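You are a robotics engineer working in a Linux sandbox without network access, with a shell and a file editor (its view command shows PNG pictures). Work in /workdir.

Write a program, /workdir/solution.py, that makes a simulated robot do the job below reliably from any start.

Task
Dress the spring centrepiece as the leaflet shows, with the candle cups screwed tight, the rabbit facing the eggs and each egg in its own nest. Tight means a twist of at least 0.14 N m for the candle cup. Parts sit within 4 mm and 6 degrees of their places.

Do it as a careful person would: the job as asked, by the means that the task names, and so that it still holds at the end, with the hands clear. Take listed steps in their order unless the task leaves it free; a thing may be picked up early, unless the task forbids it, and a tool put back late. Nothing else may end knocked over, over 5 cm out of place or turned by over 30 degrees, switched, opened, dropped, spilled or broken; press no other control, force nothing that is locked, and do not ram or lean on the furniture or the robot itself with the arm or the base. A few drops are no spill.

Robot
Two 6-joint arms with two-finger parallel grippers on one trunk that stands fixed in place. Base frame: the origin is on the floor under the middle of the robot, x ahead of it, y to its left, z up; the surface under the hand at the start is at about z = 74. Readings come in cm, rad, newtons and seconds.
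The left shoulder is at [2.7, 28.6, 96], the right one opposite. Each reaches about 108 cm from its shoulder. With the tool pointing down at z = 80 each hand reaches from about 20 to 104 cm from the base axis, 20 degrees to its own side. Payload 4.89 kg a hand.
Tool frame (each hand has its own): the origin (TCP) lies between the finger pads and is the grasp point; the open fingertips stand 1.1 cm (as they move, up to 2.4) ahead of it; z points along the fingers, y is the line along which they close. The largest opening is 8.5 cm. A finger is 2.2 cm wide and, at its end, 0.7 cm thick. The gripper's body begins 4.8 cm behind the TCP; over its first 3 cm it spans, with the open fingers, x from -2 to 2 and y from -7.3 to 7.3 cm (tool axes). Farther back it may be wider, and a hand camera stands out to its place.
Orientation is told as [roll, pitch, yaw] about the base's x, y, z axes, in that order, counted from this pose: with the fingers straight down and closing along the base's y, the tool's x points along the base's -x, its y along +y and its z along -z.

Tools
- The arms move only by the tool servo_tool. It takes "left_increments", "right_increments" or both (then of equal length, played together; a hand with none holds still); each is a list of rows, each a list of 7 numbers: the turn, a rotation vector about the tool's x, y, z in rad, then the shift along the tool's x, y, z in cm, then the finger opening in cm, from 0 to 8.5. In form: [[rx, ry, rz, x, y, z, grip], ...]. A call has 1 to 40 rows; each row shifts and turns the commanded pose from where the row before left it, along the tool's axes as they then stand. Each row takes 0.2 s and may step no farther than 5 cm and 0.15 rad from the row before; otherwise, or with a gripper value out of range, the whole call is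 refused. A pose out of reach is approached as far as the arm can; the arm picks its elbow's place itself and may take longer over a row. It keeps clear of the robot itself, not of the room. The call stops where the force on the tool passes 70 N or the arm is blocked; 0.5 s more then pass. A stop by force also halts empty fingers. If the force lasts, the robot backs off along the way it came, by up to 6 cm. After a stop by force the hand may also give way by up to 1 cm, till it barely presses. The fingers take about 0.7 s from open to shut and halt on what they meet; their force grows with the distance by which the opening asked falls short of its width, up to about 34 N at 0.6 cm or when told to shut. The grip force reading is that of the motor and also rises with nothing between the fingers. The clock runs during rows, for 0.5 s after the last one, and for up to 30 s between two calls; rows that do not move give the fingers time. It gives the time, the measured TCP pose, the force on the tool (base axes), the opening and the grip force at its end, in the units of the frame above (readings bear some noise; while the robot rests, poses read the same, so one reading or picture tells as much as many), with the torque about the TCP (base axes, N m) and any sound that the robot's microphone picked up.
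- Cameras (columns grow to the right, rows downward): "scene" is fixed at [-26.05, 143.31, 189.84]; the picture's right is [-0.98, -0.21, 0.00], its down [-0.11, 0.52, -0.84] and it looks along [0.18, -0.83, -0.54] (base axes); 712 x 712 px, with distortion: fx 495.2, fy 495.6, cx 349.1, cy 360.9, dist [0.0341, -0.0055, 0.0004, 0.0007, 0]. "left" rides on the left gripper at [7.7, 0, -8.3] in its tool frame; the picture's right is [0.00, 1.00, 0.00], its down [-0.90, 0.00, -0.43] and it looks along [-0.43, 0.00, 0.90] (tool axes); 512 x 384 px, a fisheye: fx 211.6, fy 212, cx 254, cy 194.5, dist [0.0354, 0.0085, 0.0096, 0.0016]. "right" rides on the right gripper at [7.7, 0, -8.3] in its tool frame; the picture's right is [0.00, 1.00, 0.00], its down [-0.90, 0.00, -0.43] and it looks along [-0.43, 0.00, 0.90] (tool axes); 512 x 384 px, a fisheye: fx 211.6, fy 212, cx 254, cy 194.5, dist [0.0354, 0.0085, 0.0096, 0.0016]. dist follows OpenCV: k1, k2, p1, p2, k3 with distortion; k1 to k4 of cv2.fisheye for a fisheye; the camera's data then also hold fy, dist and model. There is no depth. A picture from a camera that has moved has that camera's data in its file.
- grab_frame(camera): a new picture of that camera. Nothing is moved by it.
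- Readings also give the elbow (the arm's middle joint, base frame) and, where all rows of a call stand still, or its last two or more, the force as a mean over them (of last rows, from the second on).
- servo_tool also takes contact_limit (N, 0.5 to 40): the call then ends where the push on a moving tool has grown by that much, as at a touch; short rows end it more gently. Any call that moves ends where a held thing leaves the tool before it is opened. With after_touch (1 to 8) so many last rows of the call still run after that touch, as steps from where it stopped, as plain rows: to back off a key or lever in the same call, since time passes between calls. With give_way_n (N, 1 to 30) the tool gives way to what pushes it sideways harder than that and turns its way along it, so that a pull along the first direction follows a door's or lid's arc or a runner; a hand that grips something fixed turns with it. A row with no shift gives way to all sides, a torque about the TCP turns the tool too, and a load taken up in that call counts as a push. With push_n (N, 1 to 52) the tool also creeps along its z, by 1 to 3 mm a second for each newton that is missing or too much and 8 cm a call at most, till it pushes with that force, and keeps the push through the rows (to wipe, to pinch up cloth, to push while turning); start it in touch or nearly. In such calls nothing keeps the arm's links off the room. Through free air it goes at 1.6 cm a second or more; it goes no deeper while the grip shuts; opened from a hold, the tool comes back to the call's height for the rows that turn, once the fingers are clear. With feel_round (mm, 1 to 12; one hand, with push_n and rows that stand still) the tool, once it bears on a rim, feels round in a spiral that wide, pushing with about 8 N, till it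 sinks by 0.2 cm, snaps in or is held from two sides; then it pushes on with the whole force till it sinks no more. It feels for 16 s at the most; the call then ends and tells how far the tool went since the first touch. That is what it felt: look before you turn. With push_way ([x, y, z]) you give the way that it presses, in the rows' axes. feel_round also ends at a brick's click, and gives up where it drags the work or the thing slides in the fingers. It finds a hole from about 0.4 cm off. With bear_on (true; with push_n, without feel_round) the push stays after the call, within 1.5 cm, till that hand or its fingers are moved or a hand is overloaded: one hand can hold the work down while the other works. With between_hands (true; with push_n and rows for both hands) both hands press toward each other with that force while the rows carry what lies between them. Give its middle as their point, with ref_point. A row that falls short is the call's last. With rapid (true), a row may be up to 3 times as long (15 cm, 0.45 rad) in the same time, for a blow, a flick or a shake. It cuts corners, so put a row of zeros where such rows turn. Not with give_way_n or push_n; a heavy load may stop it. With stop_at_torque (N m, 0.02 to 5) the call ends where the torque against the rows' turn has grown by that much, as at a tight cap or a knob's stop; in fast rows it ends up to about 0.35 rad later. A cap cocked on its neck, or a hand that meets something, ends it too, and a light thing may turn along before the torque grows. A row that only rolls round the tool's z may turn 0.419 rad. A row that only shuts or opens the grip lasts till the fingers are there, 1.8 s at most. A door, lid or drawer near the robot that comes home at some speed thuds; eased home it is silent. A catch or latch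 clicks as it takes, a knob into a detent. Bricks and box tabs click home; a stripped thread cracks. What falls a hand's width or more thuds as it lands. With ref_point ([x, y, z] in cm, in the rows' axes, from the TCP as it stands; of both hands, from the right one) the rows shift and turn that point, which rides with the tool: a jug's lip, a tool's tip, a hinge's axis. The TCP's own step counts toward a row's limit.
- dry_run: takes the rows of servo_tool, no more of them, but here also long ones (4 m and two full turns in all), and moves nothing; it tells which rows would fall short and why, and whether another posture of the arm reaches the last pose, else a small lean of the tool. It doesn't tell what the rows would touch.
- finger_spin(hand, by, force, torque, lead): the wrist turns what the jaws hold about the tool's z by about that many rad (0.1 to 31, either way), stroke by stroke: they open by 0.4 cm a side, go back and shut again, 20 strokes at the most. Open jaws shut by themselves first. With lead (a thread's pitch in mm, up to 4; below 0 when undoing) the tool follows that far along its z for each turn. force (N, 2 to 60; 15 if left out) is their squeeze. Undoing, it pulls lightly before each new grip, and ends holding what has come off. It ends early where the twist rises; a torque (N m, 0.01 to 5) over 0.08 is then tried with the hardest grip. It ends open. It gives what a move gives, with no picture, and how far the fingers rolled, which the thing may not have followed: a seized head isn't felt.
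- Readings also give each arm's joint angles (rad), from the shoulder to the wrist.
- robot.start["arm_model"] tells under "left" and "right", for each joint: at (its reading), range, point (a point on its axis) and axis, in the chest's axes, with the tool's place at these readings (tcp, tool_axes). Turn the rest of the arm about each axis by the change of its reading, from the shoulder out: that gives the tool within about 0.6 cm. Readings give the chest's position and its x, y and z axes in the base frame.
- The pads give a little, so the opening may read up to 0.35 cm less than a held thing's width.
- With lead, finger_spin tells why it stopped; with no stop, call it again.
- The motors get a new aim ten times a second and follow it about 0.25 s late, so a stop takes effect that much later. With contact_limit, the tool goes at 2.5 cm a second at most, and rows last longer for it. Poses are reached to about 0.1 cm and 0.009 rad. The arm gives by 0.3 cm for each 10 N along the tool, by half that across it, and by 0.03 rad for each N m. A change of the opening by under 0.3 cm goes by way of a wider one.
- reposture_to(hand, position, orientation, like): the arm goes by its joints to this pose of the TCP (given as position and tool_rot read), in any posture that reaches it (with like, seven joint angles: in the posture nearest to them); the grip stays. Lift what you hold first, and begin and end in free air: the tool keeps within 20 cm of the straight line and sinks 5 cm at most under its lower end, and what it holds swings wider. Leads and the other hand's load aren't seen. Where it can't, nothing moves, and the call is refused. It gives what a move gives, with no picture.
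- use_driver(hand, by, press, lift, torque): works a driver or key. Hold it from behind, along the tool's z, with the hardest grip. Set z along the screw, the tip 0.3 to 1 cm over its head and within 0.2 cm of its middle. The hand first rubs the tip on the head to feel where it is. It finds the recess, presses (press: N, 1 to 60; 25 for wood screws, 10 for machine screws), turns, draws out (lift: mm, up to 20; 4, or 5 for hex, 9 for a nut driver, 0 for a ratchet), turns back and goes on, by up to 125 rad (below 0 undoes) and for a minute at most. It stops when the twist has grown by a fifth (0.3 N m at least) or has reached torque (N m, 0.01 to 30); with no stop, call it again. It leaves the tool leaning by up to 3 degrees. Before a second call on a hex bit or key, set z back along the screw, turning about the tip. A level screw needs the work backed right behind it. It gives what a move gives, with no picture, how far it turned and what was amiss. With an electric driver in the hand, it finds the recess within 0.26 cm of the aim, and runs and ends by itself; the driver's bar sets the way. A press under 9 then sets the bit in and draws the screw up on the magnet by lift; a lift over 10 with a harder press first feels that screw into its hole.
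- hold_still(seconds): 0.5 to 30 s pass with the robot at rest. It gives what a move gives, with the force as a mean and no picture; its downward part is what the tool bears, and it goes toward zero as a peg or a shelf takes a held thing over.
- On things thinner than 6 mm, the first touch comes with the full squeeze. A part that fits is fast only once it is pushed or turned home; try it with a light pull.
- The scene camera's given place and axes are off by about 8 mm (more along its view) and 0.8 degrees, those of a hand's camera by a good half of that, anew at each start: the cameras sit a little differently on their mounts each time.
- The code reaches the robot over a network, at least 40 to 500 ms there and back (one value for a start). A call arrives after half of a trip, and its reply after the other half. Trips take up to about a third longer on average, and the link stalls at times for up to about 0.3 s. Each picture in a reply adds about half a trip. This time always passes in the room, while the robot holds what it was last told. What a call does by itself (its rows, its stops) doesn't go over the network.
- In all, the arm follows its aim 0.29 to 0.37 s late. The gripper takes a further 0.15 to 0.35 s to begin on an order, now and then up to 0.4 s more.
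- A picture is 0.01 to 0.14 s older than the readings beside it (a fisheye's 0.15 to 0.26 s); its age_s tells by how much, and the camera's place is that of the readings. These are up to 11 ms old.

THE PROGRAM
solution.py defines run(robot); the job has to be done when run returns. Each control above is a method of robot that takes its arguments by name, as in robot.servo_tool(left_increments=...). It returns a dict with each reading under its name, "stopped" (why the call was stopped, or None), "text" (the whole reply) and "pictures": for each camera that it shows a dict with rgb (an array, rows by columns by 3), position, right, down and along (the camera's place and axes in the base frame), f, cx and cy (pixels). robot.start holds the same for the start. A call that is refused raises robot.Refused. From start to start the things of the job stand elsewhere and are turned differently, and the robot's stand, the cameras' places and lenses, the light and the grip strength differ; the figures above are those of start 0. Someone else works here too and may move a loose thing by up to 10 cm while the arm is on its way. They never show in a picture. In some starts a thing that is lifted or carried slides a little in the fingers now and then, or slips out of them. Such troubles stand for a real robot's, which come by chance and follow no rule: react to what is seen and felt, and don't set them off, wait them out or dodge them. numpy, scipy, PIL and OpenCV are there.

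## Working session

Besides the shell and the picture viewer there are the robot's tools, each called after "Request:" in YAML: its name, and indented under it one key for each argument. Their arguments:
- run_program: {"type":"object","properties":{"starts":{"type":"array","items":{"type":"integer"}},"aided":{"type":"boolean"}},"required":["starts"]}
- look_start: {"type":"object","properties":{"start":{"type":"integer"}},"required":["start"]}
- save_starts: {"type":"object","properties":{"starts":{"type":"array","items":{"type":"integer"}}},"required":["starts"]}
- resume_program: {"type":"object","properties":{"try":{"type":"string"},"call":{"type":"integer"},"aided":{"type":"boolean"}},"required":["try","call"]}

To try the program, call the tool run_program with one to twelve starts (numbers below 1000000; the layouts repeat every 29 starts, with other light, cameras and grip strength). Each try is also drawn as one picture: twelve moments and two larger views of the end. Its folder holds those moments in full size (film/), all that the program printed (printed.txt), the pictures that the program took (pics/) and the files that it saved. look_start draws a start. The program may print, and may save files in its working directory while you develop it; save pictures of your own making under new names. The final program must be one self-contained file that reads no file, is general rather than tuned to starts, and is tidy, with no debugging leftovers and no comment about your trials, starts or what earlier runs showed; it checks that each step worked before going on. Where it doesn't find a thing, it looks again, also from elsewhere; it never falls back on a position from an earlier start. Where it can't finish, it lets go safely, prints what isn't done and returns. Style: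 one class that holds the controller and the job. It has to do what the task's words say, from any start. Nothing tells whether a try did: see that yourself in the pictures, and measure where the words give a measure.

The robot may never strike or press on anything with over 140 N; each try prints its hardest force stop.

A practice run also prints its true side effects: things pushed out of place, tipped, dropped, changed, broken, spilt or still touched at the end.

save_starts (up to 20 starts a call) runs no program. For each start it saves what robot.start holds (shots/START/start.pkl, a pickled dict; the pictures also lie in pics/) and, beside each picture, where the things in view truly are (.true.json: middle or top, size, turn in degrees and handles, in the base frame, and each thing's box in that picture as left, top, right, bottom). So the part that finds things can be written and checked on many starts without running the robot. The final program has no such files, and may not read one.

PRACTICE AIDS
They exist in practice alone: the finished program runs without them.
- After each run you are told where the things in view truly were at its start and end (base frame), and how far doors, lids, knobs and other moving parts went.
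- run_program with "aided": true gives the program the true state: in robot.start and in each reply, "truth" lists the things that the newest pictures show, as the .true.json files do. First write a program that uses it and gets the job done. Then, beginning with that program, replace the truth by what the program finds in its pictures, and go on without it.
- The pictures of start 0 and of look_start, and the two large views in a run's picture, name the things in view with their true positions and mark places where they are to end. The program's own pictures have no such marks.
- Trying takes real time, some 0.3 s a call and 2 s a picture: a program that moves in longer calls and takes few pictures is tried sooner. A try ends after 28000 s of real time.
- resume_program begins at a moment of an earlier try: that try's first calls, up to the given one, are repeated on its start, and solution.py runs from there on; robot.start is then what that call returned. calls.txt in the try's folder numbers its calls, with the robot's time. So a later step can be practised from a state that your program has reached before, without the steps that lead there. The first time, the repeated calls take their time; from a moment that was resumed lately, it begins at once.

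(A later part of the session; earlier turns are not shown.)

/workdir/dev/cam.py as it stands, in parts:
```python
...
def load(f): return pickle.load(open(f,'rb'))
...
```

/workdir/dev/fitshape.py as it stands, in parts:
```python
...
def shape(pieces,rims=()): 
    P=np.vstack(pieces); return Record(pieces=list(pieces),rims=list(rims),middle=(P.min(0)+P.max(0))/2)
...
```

```bash
mkdir -p /workdir/src; cd /workdir/src; cat > a_head.py <<'E'
"""Dress the spring centrepiece as its leaflet shows.

Both hand cameras are calibrated on the ringed holes of the moss bed. Every part is found by fitting its outline to
the pictures, taken with a grasp that is planned for reach and clearance, looked at in the fingers, set down by
touch and looked at once more in its place. Lengths are in cm, angles in rad, forces in N.
"""
import itertools
from types import SimpleNamespace as Record

import cv2
import numpy as np
from scipy.optimize import least_squares
from scipy.spatial.transform import Rotation

UP = np.array([0.0, 0.0, 1.0])
DOWN = np.diag([-1.0, 1.0, -1.0])
HANDS = ("left", "right")
SIDE = {"left": 1, "right": -1}


# ---------------------------------------------------------------- geometry

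def unit(v):
    v = np.asarray(v, float)
    return v / (np.linalg.norm(v, axis=-1, keepdims=True) + 1e-12)


def turn(vector):
    return cv2.Rodrigues(np.asarray(vector, float))[0]


def turn_vector(matrix):
    return Rotation.from_matrix(matrix).as_rotvec()


def yawed(angle):
    return turn(UP * angle)


def wrapped(angle):
    return (angle + np.pi) % (2 * np.pi) - np.pi


def swing(a, b):
    """The shortest turn from direction a to direction b, as a rotation vector."""
    normal = np.cross(a, b)
    return unit(normal) * np.arctan2(np.linalg.norm(normal), np.dot(a, b))


def frame(place, axes=None):
    pose = np.eye(4)
    pose[:3, 3] = place
    if axes is not None:
        pose[:3, :3] = axes
    return pose


def carried(pose, points):
    return np.asarray(points, float) @ pose[:3, :3].T + pose[:3, 3]


def shifted(pose, by):
    return frame(by) @ pose


def pointing(place, yaw=0.0, pitch=0.0):
    """A tool pose with the fingers down, pitched about their closing line and then yawed."""
    return frame(place, yawed(yaw) @ turn([0, pitch, 0]) @ DOWN)


def heading(pose):
    return np.arctan2(pose[1, 0], pose[0, 0])


def lean(pose):
    return np.arccos(np.clip(pose[2, 2], -1, 1))


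def gap(a, b):
    return np.linalg.norm(a[:3, 3] - b[:3, 3])


def grid(*axes):
    return np.stack(np.meshgrid(*axes, indexing="ij"), -1)


def lathe(profile, n=32):
    """Points on a body of revolution about z; the profile lists (radius, height)."""
    a = np.arange(n) * 2 * np.pi / n
    return np.vstack([np.c_[r * np.cos(a), r * np.sin(a), np.full(n, z)] for r, z in profile])


def ovoid(centre, radii, pitch=0.0):
    ball = lathe([(np.sin(a), np.cos(a)) for a in np.linspace(0, np.pi, 13)], 20)
    return (ball * radii) @ turn([0, pitch, 0]).T + centre


def block(x, y, z):
    return grid(x, y, z).reshape(-1, 3).astype(float)


def inside(polygon, points, margin=0.0):
    edge = np.roll(polygon, -1, 0) - polygon
    out = unit(np.c_[edge[:, 1], -edge[:, 0]])
    return (points @ out.T - (polygon * out).sum(1)).max(1) < margin


E
cat > c_cam.py <<'E'
# ---------------------------------------------------------------- pictures

def project(view, points):
    """Pixel of each point in a fisheye picture."""
    d = (np.asarray(points, float) - view.pose[:3, 3]) @ view.pose[:3, :3]
    r = np.hypot(d[..., 0], d[..., 1]) + 1e-9
    t = np.minimum(np.arctan2(r, d[..., 2]), 1.5)
    t2, k = t * t, view.dist
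    scale = t * (1 + t2 * (k[0] + t2 * (k[1] + t2 * (k[2] + t2 * k[3])))) / r
    return view.centre + view.focal * d[..., :2] * scale[..., None]


def sample(image, pixels):
    """Bilinear samples of an image, zero outside it."""
    flat = np.asarray(pixels, np.float32).reshape(-1, 2)
    padded = np.zeros((1024 * (len(flat) // 1024 + 1), 2), np.float32)
    padded[:len(flat)] = flat
    out = cv2.remap(image, padded.reshape(-1, 1024, 2), None, cv2.INTER_LINEAR)
    return out.reshape((-1,) + image.shape[2:])[:len(flat)].reshape(np.shape(pixels)[:-1] + image.shape[2:])


def silhouette(view, pieces, grow=0):
    """Mask of the pixels that these convex point sets cover."""
    mask = np.zeros(view.rgb.shape[:2], np.uint8)
    for piece in pieces:
        hull = cv2.convexHull(project(view, piece).astype(np.float32))
        cv2.fillConvexPoly(mask, np.round(hull * 8).astype(np.int32), 1, shift=3)
    if grow:
        mask = cv2.dilate(mask, cv2.getStructuringElement(cv2.MORPH_ELLIPSE, (2 * grow + 1,) * 2))
    return mask > 0


def edge_image(rgb):
    """Log brightness and two log colour ratios: their steps don't depend on exposure or colour cast."""
    r, g, b = np.log(cv2.GaussianBlur(rgb, (0, 0), 0.6) + 25).transpose(2, 0, 1)
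    return np.dstack([(r + 2 * g + b) / 4, 2.0 * (r - g), 1.2 * (g - b)])


def make_view(picture, hand, tool, mount, width):
    rgb = picture["rgb"].astype(np.float32)
    view = Record(hand=hand, tool=tool, width=width, pose=tool @ mount, rgb=rgb, edges=edge_image(rgb),
                  dist=picture["dist"], centre=np.array([picture["cx"], picture["cy"]]),
                  focal=np.array([picture["f"], picture["fy"]]))
    rows, columns = rgb.shape[:2]
    pixels = grid(np.arange(rows), np.arange(columns))[..., ::-1]
    free = np.linalg.norm(pixels - view.centre, axis=2) < 0.48 * columns
    free[[0, 1, -2, -1]] = False
    free &= ~silhouette(view, [carried(tool, piece) for piece in gripper_pieces(width)], 2)
    view.free = free.astype(np.float32)
    return view


def peak_offset(a, b, c):
    """Where the parabola through three samples peaks, from the middle one."""
    return np.clip(0.5 * (a - c) / np.minimum(a - 2 * b + c, -1e-6), -1, 1)


def find_rings(view, bed, reach, sweep):
    """The bed's cream rings near a guess of its pose: their numbers and pixels, and the pose that they suggest."""
    res = 12
    half = np.array([12.0, 19.0]) + reach + 18 * sweep
    flat = grid(*[np.arange(-h, h, 1 / res) for h in half], [BED_TOP])[:, :, 0]
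    pixels = project(view, carried(bed, flat))
    light = sample(view.rgb[..., 0] + view.rgb[..., 2], pixels)
    seen = sample(view.free, pixels)
    maps = {}
    for radius in set(RINGS[:, 2]):
        n = int((radius + 0.35) * res)
        d = np.linalg.norm(grid(*[np.arange(-n, n + 1) / res] * 2), axis=2)
        ring = np.exp(-0.5 * ((d - radius) / 0.13) ** 2).astype(np.float32)
        match = np.pad(cv2.matchTemplate(light, ring, cv2.TM_CCOEFF_NORMED), n)
        maps[radius] = np.maximum(match, 0) * (cv2.blur(seen, (2 * n + 1,) * 2) > 0.97)
    broad = {radius: cv2.dilate(m, np.ones((3, 3))) for radius, m in maps.items()}
    shifts = grid(*[np.arange(-reach, reach + 0.01, 0.15)] * 2).reshape(-1, 2)
    best = (-1.0, 0.0, None)
    for angle in np.arange(-sweep, sweep + 0.001, 0.012):
        spots = RINGS[:, :2] @ yawed(angle)[:2, :2].T + half
        total = sum(sample(broad[r], ((spot + shifts) * res)[:, ::-1]) ** 2 for spot, r in zip(spots, RINGS[:, 2]))
        if total.max() > best[0]:
            best = (total.max(), angle, shifts[total.argmax()])
    moved = frame([*best[2], 0], yawed(best[1]))
    numbers, found = [], []
    for k, (a, b, radius) in enumerate(RINGS):
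        i, j = np.round((carried(moved, [a, b, 0])[:2] + half) * res).astype(int)
        window = maps[radius][i - 5:i + 6, j - 5:j + 6]
        u, v = np.unravel_index(window.argmax(), window.shape)
        if window[u, v] > 0.55 and 0 < u < 10 and 0 < v < 10 and window[u - 1:u + 2, v - 1:v + 2].min() > 0:
            spot = [i - 5 + u + peak_offset(*window[u - 1:u + 2, v]), j - 5 + v + peak_offset(*window[u, v - 1:v + 2])]
            numbers.append(k)
            found.append([*(np.array(spot) / res - half), BED_TOP])
    return Record(numbers=numbers, pixels=project(view, carried(bed, np.reshape(found, (-1, 3)))), bed=bed @ moved)


def ring_errors(view, rings, bed):
    spots = np.c_[RINGS[rings.numbers, :2], np.full(len(rings.numbers), BED_TOP)]
    return (project(view, carried(bed, spots)) - rings.pixels).ravel()


def find_bed(view, height):
    """Rings of the largest green patch in the picture."""
    flat = grid(np.arange(20, 120, 0.5), np.arange(-70, 70, 0.5), [height + BED_TOP])[:, :, 0]
    pixels = project(view, flat)
    r, g, b = sample(view.rgb, pixels).transpose(2, 0, 1)
    green = ((g > 0.98 * r) & (g > 1.3 * b + 5) & (sample(view.free, pixels) > 0.5)).astype(np.uint8)
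    count, labels, stats, _ = cv2.connectedComponentsWithStats(cv2.morphologyEx(green, cv2.MORPH_OPEN, np.ones((3, 3))))
    if count < 2:
        return None
    patch = flat[labels == 1 + stats[1:, cv2.CC_STAT_AREA].argmax()][:, :2]
    centre, size, angle = cv2.minAreaRect(patch.astype(np.float32))
    angle = np.radians(angle) + (np.pi / 2 if size[0] > size[1] else 0)
    options = [find_rings(view, frame([*centre, height], yawed(angle + k)), 5.0, 0.12) for k in (0, np.pi)]
    best = max(options, key=lambda rings: len(rings.numbers))
    return best if len(best.numbers) >= 8 else None


E
cat > b_shapes.py <<'E'
# ---------------------------------------------------------------- the bed and the hand

BED_TOP = 2.8
RINGS = np.array([(a, side * b, radius) for side in (1, -1) for a, b, radius in [
    (7.88, 15.2, 0.52), (7.88, 6.8, 0.52), (7.88, 4.2, 0.52), (3.49, 14.9, 0.62), (-6.6, 14.9, 0.62),
    (-2.0, 12.2, 0.84), (-2.81, 6.25, 0.84), (-6.6, 9.39, 1.93), (-6.6, 3.12, 1.93)]] + [(2.18, 0, 3.08)])


def fingertip(width):
    """How far the fingertips stand ahead of the TCP at this opening."""
    return np.sqrt(5.7 ** 2 - (width / 2 - 0.55) ** 2) - 3.25


def gripper_pieces(width):
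    """Convex pieces of the gripper that its own camera can see, in the tool frame."""
    tip, y = fingertip(width), width / 2
    pieces = [block(np.linspace(-2.2, 2.2, 3), np.linspace(-3, 3, 5), [-4.8, -8])]
    for s in (1, -1):
        pieces.append(np.vstack([block([-1.15, 1.15], [s * y, s * (y + 0.8)], [tip]),
                                 block([-1.15, 1.15], [s * y, s * (y + 1.5)], [tip - 1.2, tip - 3.9])]))
        pieces.append(np.vstack([block([-2, 2], s * np.linspace(y - 0.2, y + 2.7, 3), [tip - 3.7, tip - 5]),
                                 block([-2, 2], s * np.linspace(0.5, 7.5, 5), [-7, -9.5])]))
    return pieces


E
cat > ../dev/t_bed.py <<'E'
import sys,pickle,json,time
src=''.join(open('/workdir/src/'+f).read() for f in ('a_head.py','b_shapes.py','c_cam.py')); exec(src)
t=[]
for s in range(29):
    st=pickle.load(open(f'/workdir/shots/{s}/start.pkl','rb'))
    bed=[t for t in json.load(open(f'/workdir/shots/{s}/pics/000_right.true.json'))['things'] if t['name']=='moss bed'][0]
    out=f'{s}'
    for h in HANDS:
        p=st['pictures'][h]; tool=frame(st[h+'_position'],Rotation.from_euler('xyz',st[h+'_tool_rot']).as_matrix()@DOWN)
        mount=np.linalg.inv(tool)@frame(p['position'],np.array([p['right'],p['down'],p['along']]).T)
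        v=make_view(p,h,tool,mount,st[h+'_width']); t0=time.time(); r=find_bed(v,74)
        out+=f' | {np.round(mount[:3,3],1)} f{p["f"]} {time.time()-t0:.1f}s '+('NONE' if r is None else f'{len(r.numbers)} {np.round(r.bed[:2,3]-bed["centre"][:2],1)} {np.degrees(heading(r.bed))-90-bed["yaw"]:.1f}')
        if s<2: t.append((p['rgb']*(.5+.5*v.free[...,None])+60*(1-v.free[...,None])*[1,0,0]).astype(np.uint8))
    print(out)
cv2.imwrite('/workdir/dev/a.png',np.hstack(t[:3])[...,::-1])
E
python3 ../dev/t_bed.py
```

```text
0 | [ 7.7 -0.1 -8.3] f211.6 0.7s 12 [-0.6  0.1] -0.6 | [ 7.6  0.1 -8.4] f211.6 0.6s 15 [ 0.2 -0.3] -0.5
1 | [ 7.7 -0.1 -8.2] f211.6 0.6s 19 [ 0.3 -0. ] 0.6 | [ 7.5  0.1 -8.3] f211.6 0.5s 15 [0.4 0.5] -0.0
2 | [ 7.7  0.1 -8.2] f211.6 0.5s 14 [-0.1  0.4] 0.7 | [ 7.8 -0.  -8.3] f211.6 0.6s 19 [-0.1  0.1] -0.0
3 | [ 7.7 -0.1 -8.2] f211.6 0.6s 13 [-0.5 -0.4] -0.2 | [ 7.6  0.1 -8.4] f211.6 0.6s NONE
4 | [ 7.8  0.  -8.2] f211.6 0.6s 18 [-0.4 -0.2] -0.3 | [ 7.6 -0.1 -8.3] f211.6 0.6s 11 [0.3 0.4] -0.8
5 | [ 7.8  0.  -8.3] f211.6 0.6s NONE | [ 7.7 -0.1 -8.3] f211.6 0.6s 9 [-0.2 -0.4] -0.6
6 | [ 7.7 -0.1 -8.3] f211.6 0.6s NONE | [ 7.6  0.1 -8.3] f211.6 0.6s 14 [-0.   0.7] 0.9
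7 | [ 7.6 -0.1 -8.2] f211.6 0.6s 14 [-0.   0.6] -0.4 | [ 7.7  0.2 -8.3] f211.6 0.6s 10 [-0.1  0.2] -0.7
8 | [ 7.8 -0.1 -8.2] f211.6 0.6s 13 [-0.5  0. ] 0.2 | [ 7.5 -0.1 -8.4] f211.6 0.6s 19 [ 0.7 -0.1] 0.7
9 | [ 7.6 -0.  -8.3] f211.6 0.6s 19 [-0.1 -0. ] -0.0 | [ 7.7  0.1 -8.4] f211.6 0.6s 19 [0.7 0.2] -0.0
10 | [ 7.7 -0.1 -8.3] f211.6 0.6s 8 [ 0.7 -0.3] 0.2 | [ 7.5  0.  -8.4] f211.6 0.6s 9 [ 0.4 -0.5] -0.2
11 | [ 7.6 -0.1 -8.3] f211.6 0.6s 13 [0.1 0.4] 0.0 | [ 7.6  0.1 -8.3] f211.6 0.6s 17 [-0.4 -0.1] -0.6
12 | [ 7.7 -0.1 -8.2] f211.6 0.6s 14 [0.2 0.6] 0.8 | [ 7.6  0.1 -8.4] f211.6 0.6s 15 [0.4 0.7] -0.7
13 | [ 7.6  0.1 -8.2] f211.6 0.6s 13 [-1.   0.9] -0.4 | [ 7.8  0.1 -8.3] f211.6 0.6s NONE
14 | [ 7.8  0.1 -8.2] f211.6 0.6s 15 [-0.1  0. ] -0.4 | [ 7.6 -0.2 -8.3] f211.6 0.6s 19 [-0.4 -0.2] 0.0
15 | [ 7.6 -0.1 -8.3] f211.6 0.6s 19 [-0.7  0.1] -0.6 | [ 7.6  0.1 -8.3] f211.6 0.6s 8 [-0.1  0.1] 0.1
16 | [ 7.6 -0.  -8.2] f211.6 0.6s 19 [ 0.2 -0.5] -0.0 | [ 7.7  0.1 -8.3] f211.6 0.6s 12 [ 0.7 -0.7] 0.3
17 | [ 7.6  0.1 -8.2] f211.6 0.6s 16 [0.5 0.9] 0.9 | [ 7.9  0.1 -8.3] f211.6 0.6s 9 [-1.  -1.1] 0.6
18 | [ 7.7 -0.1 -8.2] f211.6 0.6s 19 [-0.2  0. ] -0.0 | [ 7.6  0.  -8.3] f211.6 0.6s 19 [ 0.2 -0.2] -0.0
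19 | [ 7.6  0.  -8.2] f211.6 0.6s NONE | [ 7.8  0.1 -8.3] f211.6 0.6s 14 [-0.5 -0.8] -0.0
20 | [ 7.7  0.1 -8.3] f211.6 0.6s 16 [-0.2  0.7] -0.0 | [ 7.8  0.  -8.3] f211.6 0.6s 12 [0.2 0.2] -0.0
21 | [ 7.6 -0.1 -8.2] f211.6 0.6s 13 [-0.4 -0.1] 0.3 | [ 7.7  0.1 -8.4] f211.6 0.6s 15 [-0.7  0.1] 0.3
22 | [ 7.7 -0.1 -8.2] f211.6 0.6s 12 [0.1 0.6] 0.6 | [ 7.5 -0.  -8.3] f211.6 0.6s 11 [ 0.4 -0.5] -0.0
23 | [ 7.8  0.1 -8.2] f211.6 0.6s 15 [-0.3  0.9] 0.1 | [ 7.7 -0.1 -8.3] f211.6 0.6s NONE
24 | [ 7.6 -0.  -8.2] f211.6 0.6s 17 [ 0.  -0.3] -0.2 | [ 7.7  0.1 -8.3] f211.6 0.6s NONE
25 | [ 7.8  0.  -8.2] f211.6 0.6s NONE | [ 7.6 -0.1 -8.3] f211.6 0.6s 10 [-0.5 -0.9] -0.2
26 | [ 7.8 -0.  -8.2] f211.6 0.6s 19 [-0.5  0.3] 0.3 | [ 7.4 -0.1 -8. ] f211.6 0.6s NONE
27 | [ 7.7  0.1 -8.3] f211.6 0.6s NONE | [ 7.7 -0.1 -8.3] f211.6 0.6s 16 [ 0.3 -0.7] 0.2
28 | [ 7.6  0.  -8.2] f211.6 0.6s 10 [0.1 0.5] 0.3 | [ 7.7  0.1 -8.4] f211.6 0.6s 16 [-0.2  0.5] 0.5
```

View /workdir/dev/a.png

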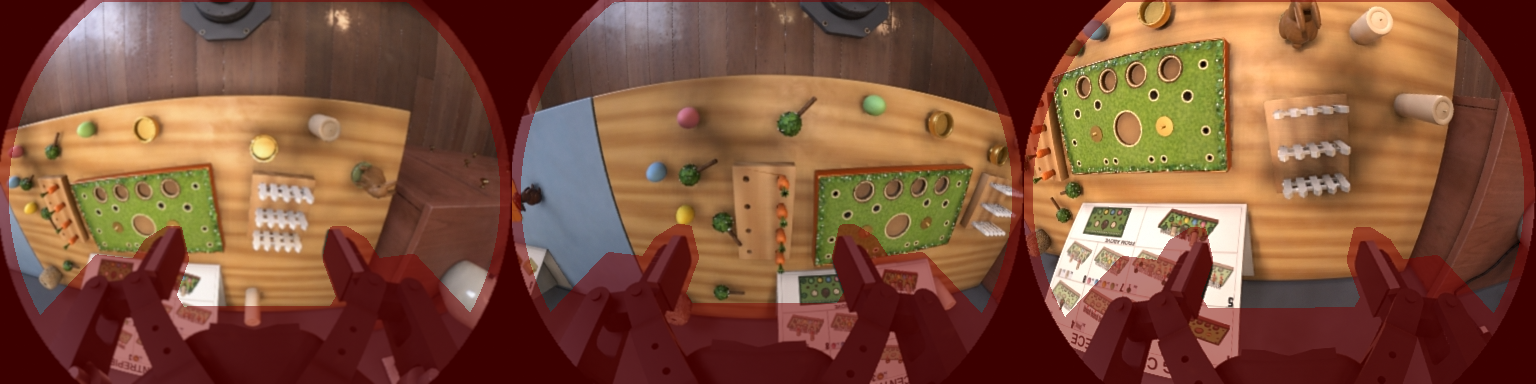

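```bash
cd /workdir/src; python3 - <<'E'
s=open('b_shapes.py').read()
a=s.index('    pieces = [block(np.linspace(-2.2')
s=s[:a]+'''    pieces = [block([-2.1, 2.1], np.linspace(-2.6, 2.6, 5), [-4.8, -8])]
    for s in (1, -1):
        knuckle = block([-1.6, 1.6], [s * y, s * (y + 2.3)], [tip - 3.9, tip - 5])
        pieces.append(np.vstack([block([-1.15, 1.15], [s * y, s * (y + 0.8)], [tip]),
                                 block([-1.15, 1.15], [s * y, s * (y + 1.5)], [tip - 1.2, tip - 4.2])]))
        pieces.append(np.vstack([knuckle, block([-2, 2], s * np.linspace(1.5, 7.3, 4), [-6.8])]))
        pieces.append(block([-2, 2], s * np.linspace(1.5, 7.5, 4), [-6.8, -9.5]))
    return pieces


'''
open('b_shapes.py','w').write(s)
E
cat > e_arm.py <<'E'
# ---------------------------------------------------------------- reach

def arm_geometry(start, hand):
    """Link lengths of an arm, from the robot's own model of it."""
    model = start["arm_model"][hand]
    joints = np.array(model["point"]) + start["chest position"]
    side, tool_z = np.array(model["axis"][1]), np.array(model["tool_axes"][2])
    wrist_axis = np.array(model["axis"][5])
    wrist = abs((joints[6] - joints[5]) @ wrist_axis)
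    centre = joints[6] - tool_z * ((joints[6] - joints[5]) @ tool_z)
    upper, fore = (np.linalg.norm(np.cross(joints[b] - joints[a], side)) for a, b in ((1, 3), (3, 4)))
    return Record(root=np.r_[joints[0, :2], joints[1, 2]], offset=(centre - joints[0]) @ side, upper=upper, fore=fore,
                  wrist=wrist, tool=(np.array(model["tcp"]) + start["chest position"] - centre) @ tool_z)


def posture(arm, poses):
    """The elbow-up posture for each tool pose: whether it is well within the joints' ranges, and its links."""
    poses = np.asarray(poses)
    z = poses[..., :3, 2]
    centre = poses[..., :3, 3] - arm.tool * z
    w = centre - arm.root
    radius = np.hypot(w[..., 0], w[..., 1])
    azimuth = np.arctan2(w[..., 1], w[..., 0]) - np.arcsin(np.clip(arm.offset / radius, -1, 1))
    out = np.stack([np.cos(azimuth), np.sin(azimuth), 0 * azimuth], -1)
    side = np.cross(UP, out)
    link = unit(np.cross(z, side))
    q = w - arm.wrist * link
    ahead = (q * out).sum(-1)
    span = np.hypot(ahead, q[..., 2])
    roll = np.arctan2(-(poses[..., :3, 1] * link).sum(-1), -(poses[..., :3, 0] * link).sum(-1))
    fine = ((span > 24) & (span < arm.upper + arm.fore - 0.9) & (ahead > 14) & (np.abs(roll) < 2.9)
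            & (np.abs((z * side).sum(-1)) < 0.9))
    rise = np.arctan2(q[..., 2], ahead) + np.arccos(np.clip(
        (span ** 2 + arm.upper ** 2 - arm.fore ** 2) / (2 * span * arm.upper), -1, 1))
    elbow = arm.root + arm.upper * (np.cos(rise)[..., None] * out + np.sin(rise)[..., None] * UP)
    first = arm.root + q - arm.offset * side
    joints = [centre, centre - arm.wrist * link, first] + [first + k * (elbow - first) for k in (0.25, 0.5)]
    return Record(fine=fine, span=span, roll=roll, yaw=azimuth + roll, joints=np.stack(joints, -2))


def between(arm, a, b, step=3.5, turn_step=0.12):
    """Poses from a (left out) to b on a straight line, rolling the way that the wrist allows."""
    tilts = [swing(-UP, pose[:3, 2]) for pose in (a, b)]
    yaws = []
    for pose, tilt in zip((a, b), tilts):
        near = posture(arm, pose).yaw
        yaws.append(near + wrapped(heading(turn(-tilt) @ pose[:3, :3] @ DOWN) - near))
    turning = np.linalg.norm(tilts[1] - tilts[0]) + abs(yaws[1] - yaws[0])
    n = int(max(1, np.ceil(gap(a, b) / step), np.ceil(turning / turn_step)))
    mix = lambda u, v, k: u + (v - u) * k / n
    return [frame(mix(a[:3, 3], b[:3, 3], k), turn(mix(*tilts, k)) @ yawed(mix(*yaws, k)) @ DOWN)
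            for k in range(1, n + 1)]


E
cat > /workdir/dev/collect.py <<'E'
import pickle
class C:
    def __init__(self,robot):
        self.robot=robot; self.reading=dict(robot.start); self.arms={h:arm_geometry(robot.start,h) for h in HANDS}
        self.aim={h:self.tool(h) for h in HANDS}; self.mount={}; self.n=0
        for h in HANDS:
            p=robot.start['pictures'][h]
            self.mount[h]=np.linalg.inv(self.tool(h))@frame(p['position'],np.array([p['right'],p['down'],p['along']]).T)
    def tool(self,h): return frame(self.reading[h+'_position'],Rotation.from_euler('xyz',self.reading[h+'_tool_rot']).as_matrix()@DOWN)
    def rows(self,h,to):
        rows=[];a=self.aim[h]
        for b in between(self.arms[h],a,to):
            d=np.linalg.inv(a)@b; rows.append([*map(float,turn_vector(d[:3,:3])),*map(float,d[:3,3]),8.5]); a=b
        self.aim[h]=to; return rows
    def go(self,h,to):
        rows=self.rows(h,to)
        for i in range(0,len(rows),40): self.reading.update(self.robot.servo_tool(**{h+'_increments':rows[i:i+40]}))
    def reach(self,h,pose):
        arm=self.arms[h]
        while posture(arm,pose).span>79: pose=shifted(pose,unit((arm.root-pose[:3,3])*[1,1,0]))
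        return pose
    def look(self,h,tag):
        self.reading.update(self.robot.hold_still(seconds=0.5))
        r=self.robot.grab_frame(camera=h); p=r['pictures'][h]; t=self.tool(h); d=self.aim[h]
        print(h,tag,np.round(t[:3,3]-d[:3,3],2),np.round(turn_vector(t[:3,:3]@d[:3,:3].T),3))
        self.data.append(dict(pic=p,hand=h,tool=t,width=self.reading[h+'_width'],tag=tag,mount=self.mount[h],truth=r.get('truth')))
def run(robot):
    c=C(robot); c.data=[]
    rs=[find_bed(make_view(robot.start['pictures'][h],h,c.tool(h),c.mount[h],8.5),74) for h in HANDS]
    bed=max([r for r in rs if r],key=lambda r:len(r.numbers)).bed; x,y=bed[:2,3]
    park={h:pointing([42,SIDE[h]*62,106]) for h in HANDS}
    c.go('right',park['right'])
    for h in HANDS:
        s=SIDE[h]
        for dx,dy,z,yaw,pitch in [(-8,40,104,0,0),(12,36,102,0,-.2),(4,20,103,-1.57,0),(-10,12,104,0,0)]:
            c.go(h,c.reach(h,pointing([x+dx,y+s*dy,z],s*yaw,pitch))); c.look(h,'survey')
        for dx,dy,z,yaw,pitch in [(-2,6,90,-1.2,0),(1,2,92,0,.2),(-2,-4,90,1.2,0),(-7,0,90,0,-.4)]:
            c.go(h,c.reach(h,pointing([x+dx,y+s*dy,z],s*yaw,pitch))); c.look(h,'cal')
        c.go(h,shifted(c.aim[h],[-5,0,12])); c.go(h,park[h])
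    pickle.dump(c.data,open('data.pkl','wb'))
E
cat a_head.py b_shapes.py c_cam.py e_arm.py ../dev/collect.py > ../solution.py; cd ..; python3 -c "
exec(open('solution.py').read())
st=pickle.load(open('shots/0/start.pkl','rb')); print(arm_geometry(st,'left'),arm_geometry(st,'right'))"
```

```text
namespace(root=array([ 6.02, 41.98, 96.01]), offset=np.float64(-13.400946415274994), upper=np.float64(42.503524971686424), fore=np.float64(39.20421345817825), wrist=np.float64(10.00065), tool=np.float64(24.208776299840725)) namespace(root=array([  6.02, -42.02,  96.01]), offset=np.float64(13.399361311980101), upper=np.float64(42.50315751044917), fore=np.float64(39.19426618891906), wrist=np.float64(9.995721999999997), tool=np.float64(24.196058788065095))
```

Request:
run_program:
  starts: [0]
  aided: true

```text
start 0: the program ran to its end; ended at 91 s after 53 calls; force stops 0; side effects: none; picture: runs/009_start0/film.png
truly, at the start (base frame, cm): moss bed middle [77.4, -11.2, 76.0], turned -85.0 degrees; picket fence middle [69.8, 20.4, 78.7], turned -95.0 degrees; picket fence middle [75.2, 19.9, 78.7], turned -95.0 degrees; picket fence middle [80.7, 19.4, 78.7], turned -95.0 degrees; wooden carrot middle [69.5, -36.0, 78.5], turned -90.0 degrees; boxwood ball middle [99.7, -47.8, 75.8], turned 0.0 degrees; wooden carrot middle [74.7, -36.0, 78.5], turned -90.0 degrees; boxwood ball middle [80.0, -45.8, 76.4], turned -48.0 degrees; wooden carrot middle [79.9, -36.0, 78.5], turned -90.0 degrees; boxwood ball middle [59.1, -33.7, 75.8], turned 48.0 degrees; wooden carrot middle [85.1, -36.0, 78.5], turned -90.0 degrees; boxwood ball middle [68.1, -50.3, 75.8], turned 26.0 degrees; wooden egg middle [59.2, -51.0, 76.4], turned -104.0 degrees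; wooden egg middle [68.1, -58.3, 76.4], turned -99.0 degrees; wooden egg middle [76.8, -54.1, 76.4], turned -154.0 degrees; wooden egg middle [56.6, -21.2, 76.4], turned 164.0 degrees
truly, at the end (base frame, cm): moss bed middle [77.4, -11.2, 76.0], turned -85.0 degrees; picket fence middle [69.8, 20.4, 78.7], turned -95.0 degrees; picket fence middle [75.2, 19.9, 78.7], turned -95.0 degrees; picket fence middle [80.7, 19.4, 78.7], turned -95.0 degrees; wooden carrot middle [69.5, -36.0, 78.5], turned -90.0 degrees; boxwood ball middle [99.7, -47.8, 75.8], turned 0.0 degrees; wooden carrot middle [74.7, -36.0, 78.5], turned -90.0 degrees; boxwood ball middle [80.0, -45.8, 76.4], turned -48.0 degrees; wooden carrot middle [79.9, -36.0, 78.5], turned -90.0 degrees; boxwood ball middle [59.1, -33.7, 75.8], turned 48.0 degrees; wooden carrot middle [85.1, -36.0, 78.5], turned -90.0 degrees; boxwood ball middle [68.1, -50.3, 75.8], turned 26.0 degrees; wooden egg middle [59.2, -51.0, 76.4], turned -104.0 degrees; wooden egg middle [68.1, -58.3, 76.4], turned -99.0 degrees; wooden egg middle [76.8, -54.1, 76.4], turned -154.0 degrees; wooden egg middle [56.6, -21.2, 76.4], turned 164.0 degrees
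left survey [ 0.17 -0.01  0.18] [0. 0. 0.]
left survey [0.03 0.01 0.16] [0.002 0.003 0.   ]
left survey [ 0.04 -0.06  0.04] [-0.004 -0.002 -0.004]
left survey [0.03 0.08 0.01] [0.    0.002 0.   ]
left cal [-0.02  0.11 -0.03] [-0.002 -0.001  0.003]
left cal [-0.11  0.03 -0.05] [-0.002  0.002 -0.002]
left cal [-0.04 -0.04 -0.05] [0.002 0.005 0.002]
left cal [-0.09  0.05  0.02] [-0.006 -0.001  0.001]
right survey [-0.05 -0.07 -0.04] [-0.002  0.     0.   ]
right survey [ 0.09 -0.08  0.3 ] [-0.002 -0.001 -0.002]
right survey [-0.05  0.05  0.12] [-0.002  0.    -0.004]
right survey [-0.04 -0.05  0.19] [-0.003 -0.002  0.003]
right cal [-0.    0.11  0.02] [0.    0.    0.001]
right cal [-0.02 -0.03  0.05] [-0.003  0.002  0.003]
right cal [ 0.05 -0.05  0.12] [-0.001  0.002 -0.001]
right cal [-0.02  0.01  0.01] [-0.002 -0.001 -0.003]
```

```bash
df -h /workdir | tail -1; du -sh /workdir/runs/*
```

```text
/dev/vda        252G  1.7G   80G   3% /
1.3M	/workdir/runs/003_start1
16M	/workdir/runs/004_start1
40M	/workdir/runs/005_start1
32M	/workdir/runs/006_start1
34M	/workdir/runs/007_start1
17M	/workdir/runs/008_start1
19M	/workdir/runs/009_start0
```

```bash
cd /workdir && ls && ls src dev runs && wc -l src/* && cat src/a_head.py src/b_shapes.py
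```

```text
dev
pics
runs
shots
solution.py
src
start0
dev:
a.png
b.png
ba.py
ba2.py
base.py
cal.py
cal1.pkl
cam.py
collect.py
fitrab.py
fitshape.py
geo.py
kin.py
left.png
m0.png
m12.png
m18.png
m24.png
m6.png
ortho.py
right.png
scene.png
t_bed.py

runs:
003_start1
004_start1
005_start1
006_start1
007_start1
008_start1
009_start0

src:
a_head.py
b_shapes.py
c_cam.py
e_arm.py
  107 src/a_head.py
   26 src/b_shapes.py
  115 src/c_cam.py
   54 src/e_arm.py
  302 total
"""Dress the spring centrepiece as its leaflet shows.

Both hand cameras are calibrated on the ringed holes of the moss bed. Every part is found by fitting its outline to
the pictures, taken with a grasp that is planned for reach and clearance, looked at in the fingers, set down by
touch and looked at once more in its place. Lengths are in cm, angles in rad, forces in N.
"""
import itertools
from types import SimpleNamespace as Record

import cv2
import numpy as np
from scipy.optimize import least_squares
from scipy.spatial.transform import Rotation

UP = np.array([0.0, 0.0, 1.0])
DOWN = np.diag([-1.0, 1.0, -1.0])
HANDS = ("left", "right")
SIDE = {"left": 1, "right": -1}


# ---------------------------------------------------------------- geometry

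def unit(v):
    v = np.asarray(v, float)
    return v / (np.linalg.norm(v, axis=-1, keepdims=True) + 1e-12)


def turn(vector):
    return cv2.Rodrigues(np.asarray(vector, float))[0]


def turn_vector(matrix):
    return Rotation.from_matrix(matrix).as_rotvec()


def yawed(angle):
    return turn(UP * angle)


def wrapped(angle):
    return (angle + np.pi) % (2 * np.pi) - np.pi


def swing(a, b):
    """The shortest turn from direction a to direction b, as a rotation vector."""
    normal = np.cross(a, b)
    return unit(normal) * np.arctan2(np.linalg.norm(normal), np.dot(a, b))


def frame(place, axes=None):
    pose = np.eye(4)
    pose[:3, 3] = place
    if axes is not None:
        pose[:3, :3] = axes
    return pose


def carried(pose, points):
    return np.asarray(points, float) @ pose[:3, :3].T + pose[:3, 3]


def shifted(pose, by):
    return frame(by) @ pose


def pointing(place, yaw=0.0, pitch=0.0):
    """A tool pose with the fingers down, pitched about their closing line and then yawed."""
    return frame(place, yawed(yaw) @ turn([0, pitch, 0]) @ DOWN)


def heading(pose):
    return np.arctan2(pose[1, 0], pose[0, 0])


def lean(pose):
    return np.arccos(np.clip(pose[2, 2], -1, 1))


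def gap(a, b):
    return np.linalg.norm(a[:3, 3] - b[:3, 3])


def grid(*axes):
    return np.stack(np.meshgrid(*axes, indexing="ij"), -1)


def lathe(profile, n=32):
    """Points on a body of revolution about z; the profile lists (radius, height)."""
    a = np.arange(n) * 2 * np.pi / n
    return np.vstack([np.c_[r * np.cos(a), r * np.sin(a), np.full(n, z)] for r, z in profile])


def ovoid(centre, radii, pitch=0.0):
    ball = lathe([(np.sin(a), np.cos(a)) for a in np.linspace(0, np.pi, 13)], 20)
    return (ball * radii) @ turn([0, pitch, 0]).T + centre


def block(x, y, z):
    return grid(x, y, z).reshape(-1, 3).astype(float)


def inside(polygon, points, margin=0.0):
    edge = np.roll(polygon, -1, 0) - polygon
    out = unit(np.c_[edge[:, 1], -edge[:, 0]])
    return (points @ out.T - (polygon * out).sum(1)).max(1) < margin


# ---------------------------------------------------------------- the bed and the hand

BED_TOP = 2.8
RINGS = np.array([(a, side * b, radius) for side in (1, -1) for a, b, radius in [
    (7.88, 15.2, 0.52), (7.88, 6.8, 0.52), (7.88, 4.2, 0.52), (3.49, 14.9, 0.62), (-6.6, 14.9, 0.62),
    (-2.0, 12.2, 0.84), (-2.81, 6.25, 0.84), (-6.6, 9.39, 1.93), (-6.6, 3.12, 1.93)]] + [(2.18, 0, 3.08)])


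def fingertip(width):
    """How far the fingertips stand ahead of the TCP at this opening."""
    return np.sqrt(5.7 ** 2 - (width / 2 - 0.55) ** 2) - 3.25


def gripper_pieces(width):
    """Convex pieces of the gripper that its own camera can see, in the tool frame."""
    tip, y = fingertip(width), width / 2
    pieces = [block([-2.1, 2.1], np.linspace(-2.6, 2.6, 5), [-4.8, -8])]
    for s in (1, -1):
        knuckle = block([-1.6, 1.6], [s * y, s * (y + 2.3)], [tip - 3.9, tip - 5])
        pieces.append(np.vstack([block([-1.15, 1.15], [s * y, s * (y + 0.8)], [tip]),
                                 block([-1.15, 1.15], [s * y, s * (y + 1.5)], [tip - 1.2, tip - 4.2])]))
        pieces.append(np.vstack([knuckle, block([-2, 2], s * np.linspace(1.5, 7.3, 4), [-6.8])]))
        pieces.append(block([-2, 2], s * np.linspace(1.5, 7.5, 4), [-6.8, -9.5]))
    return pieces
```

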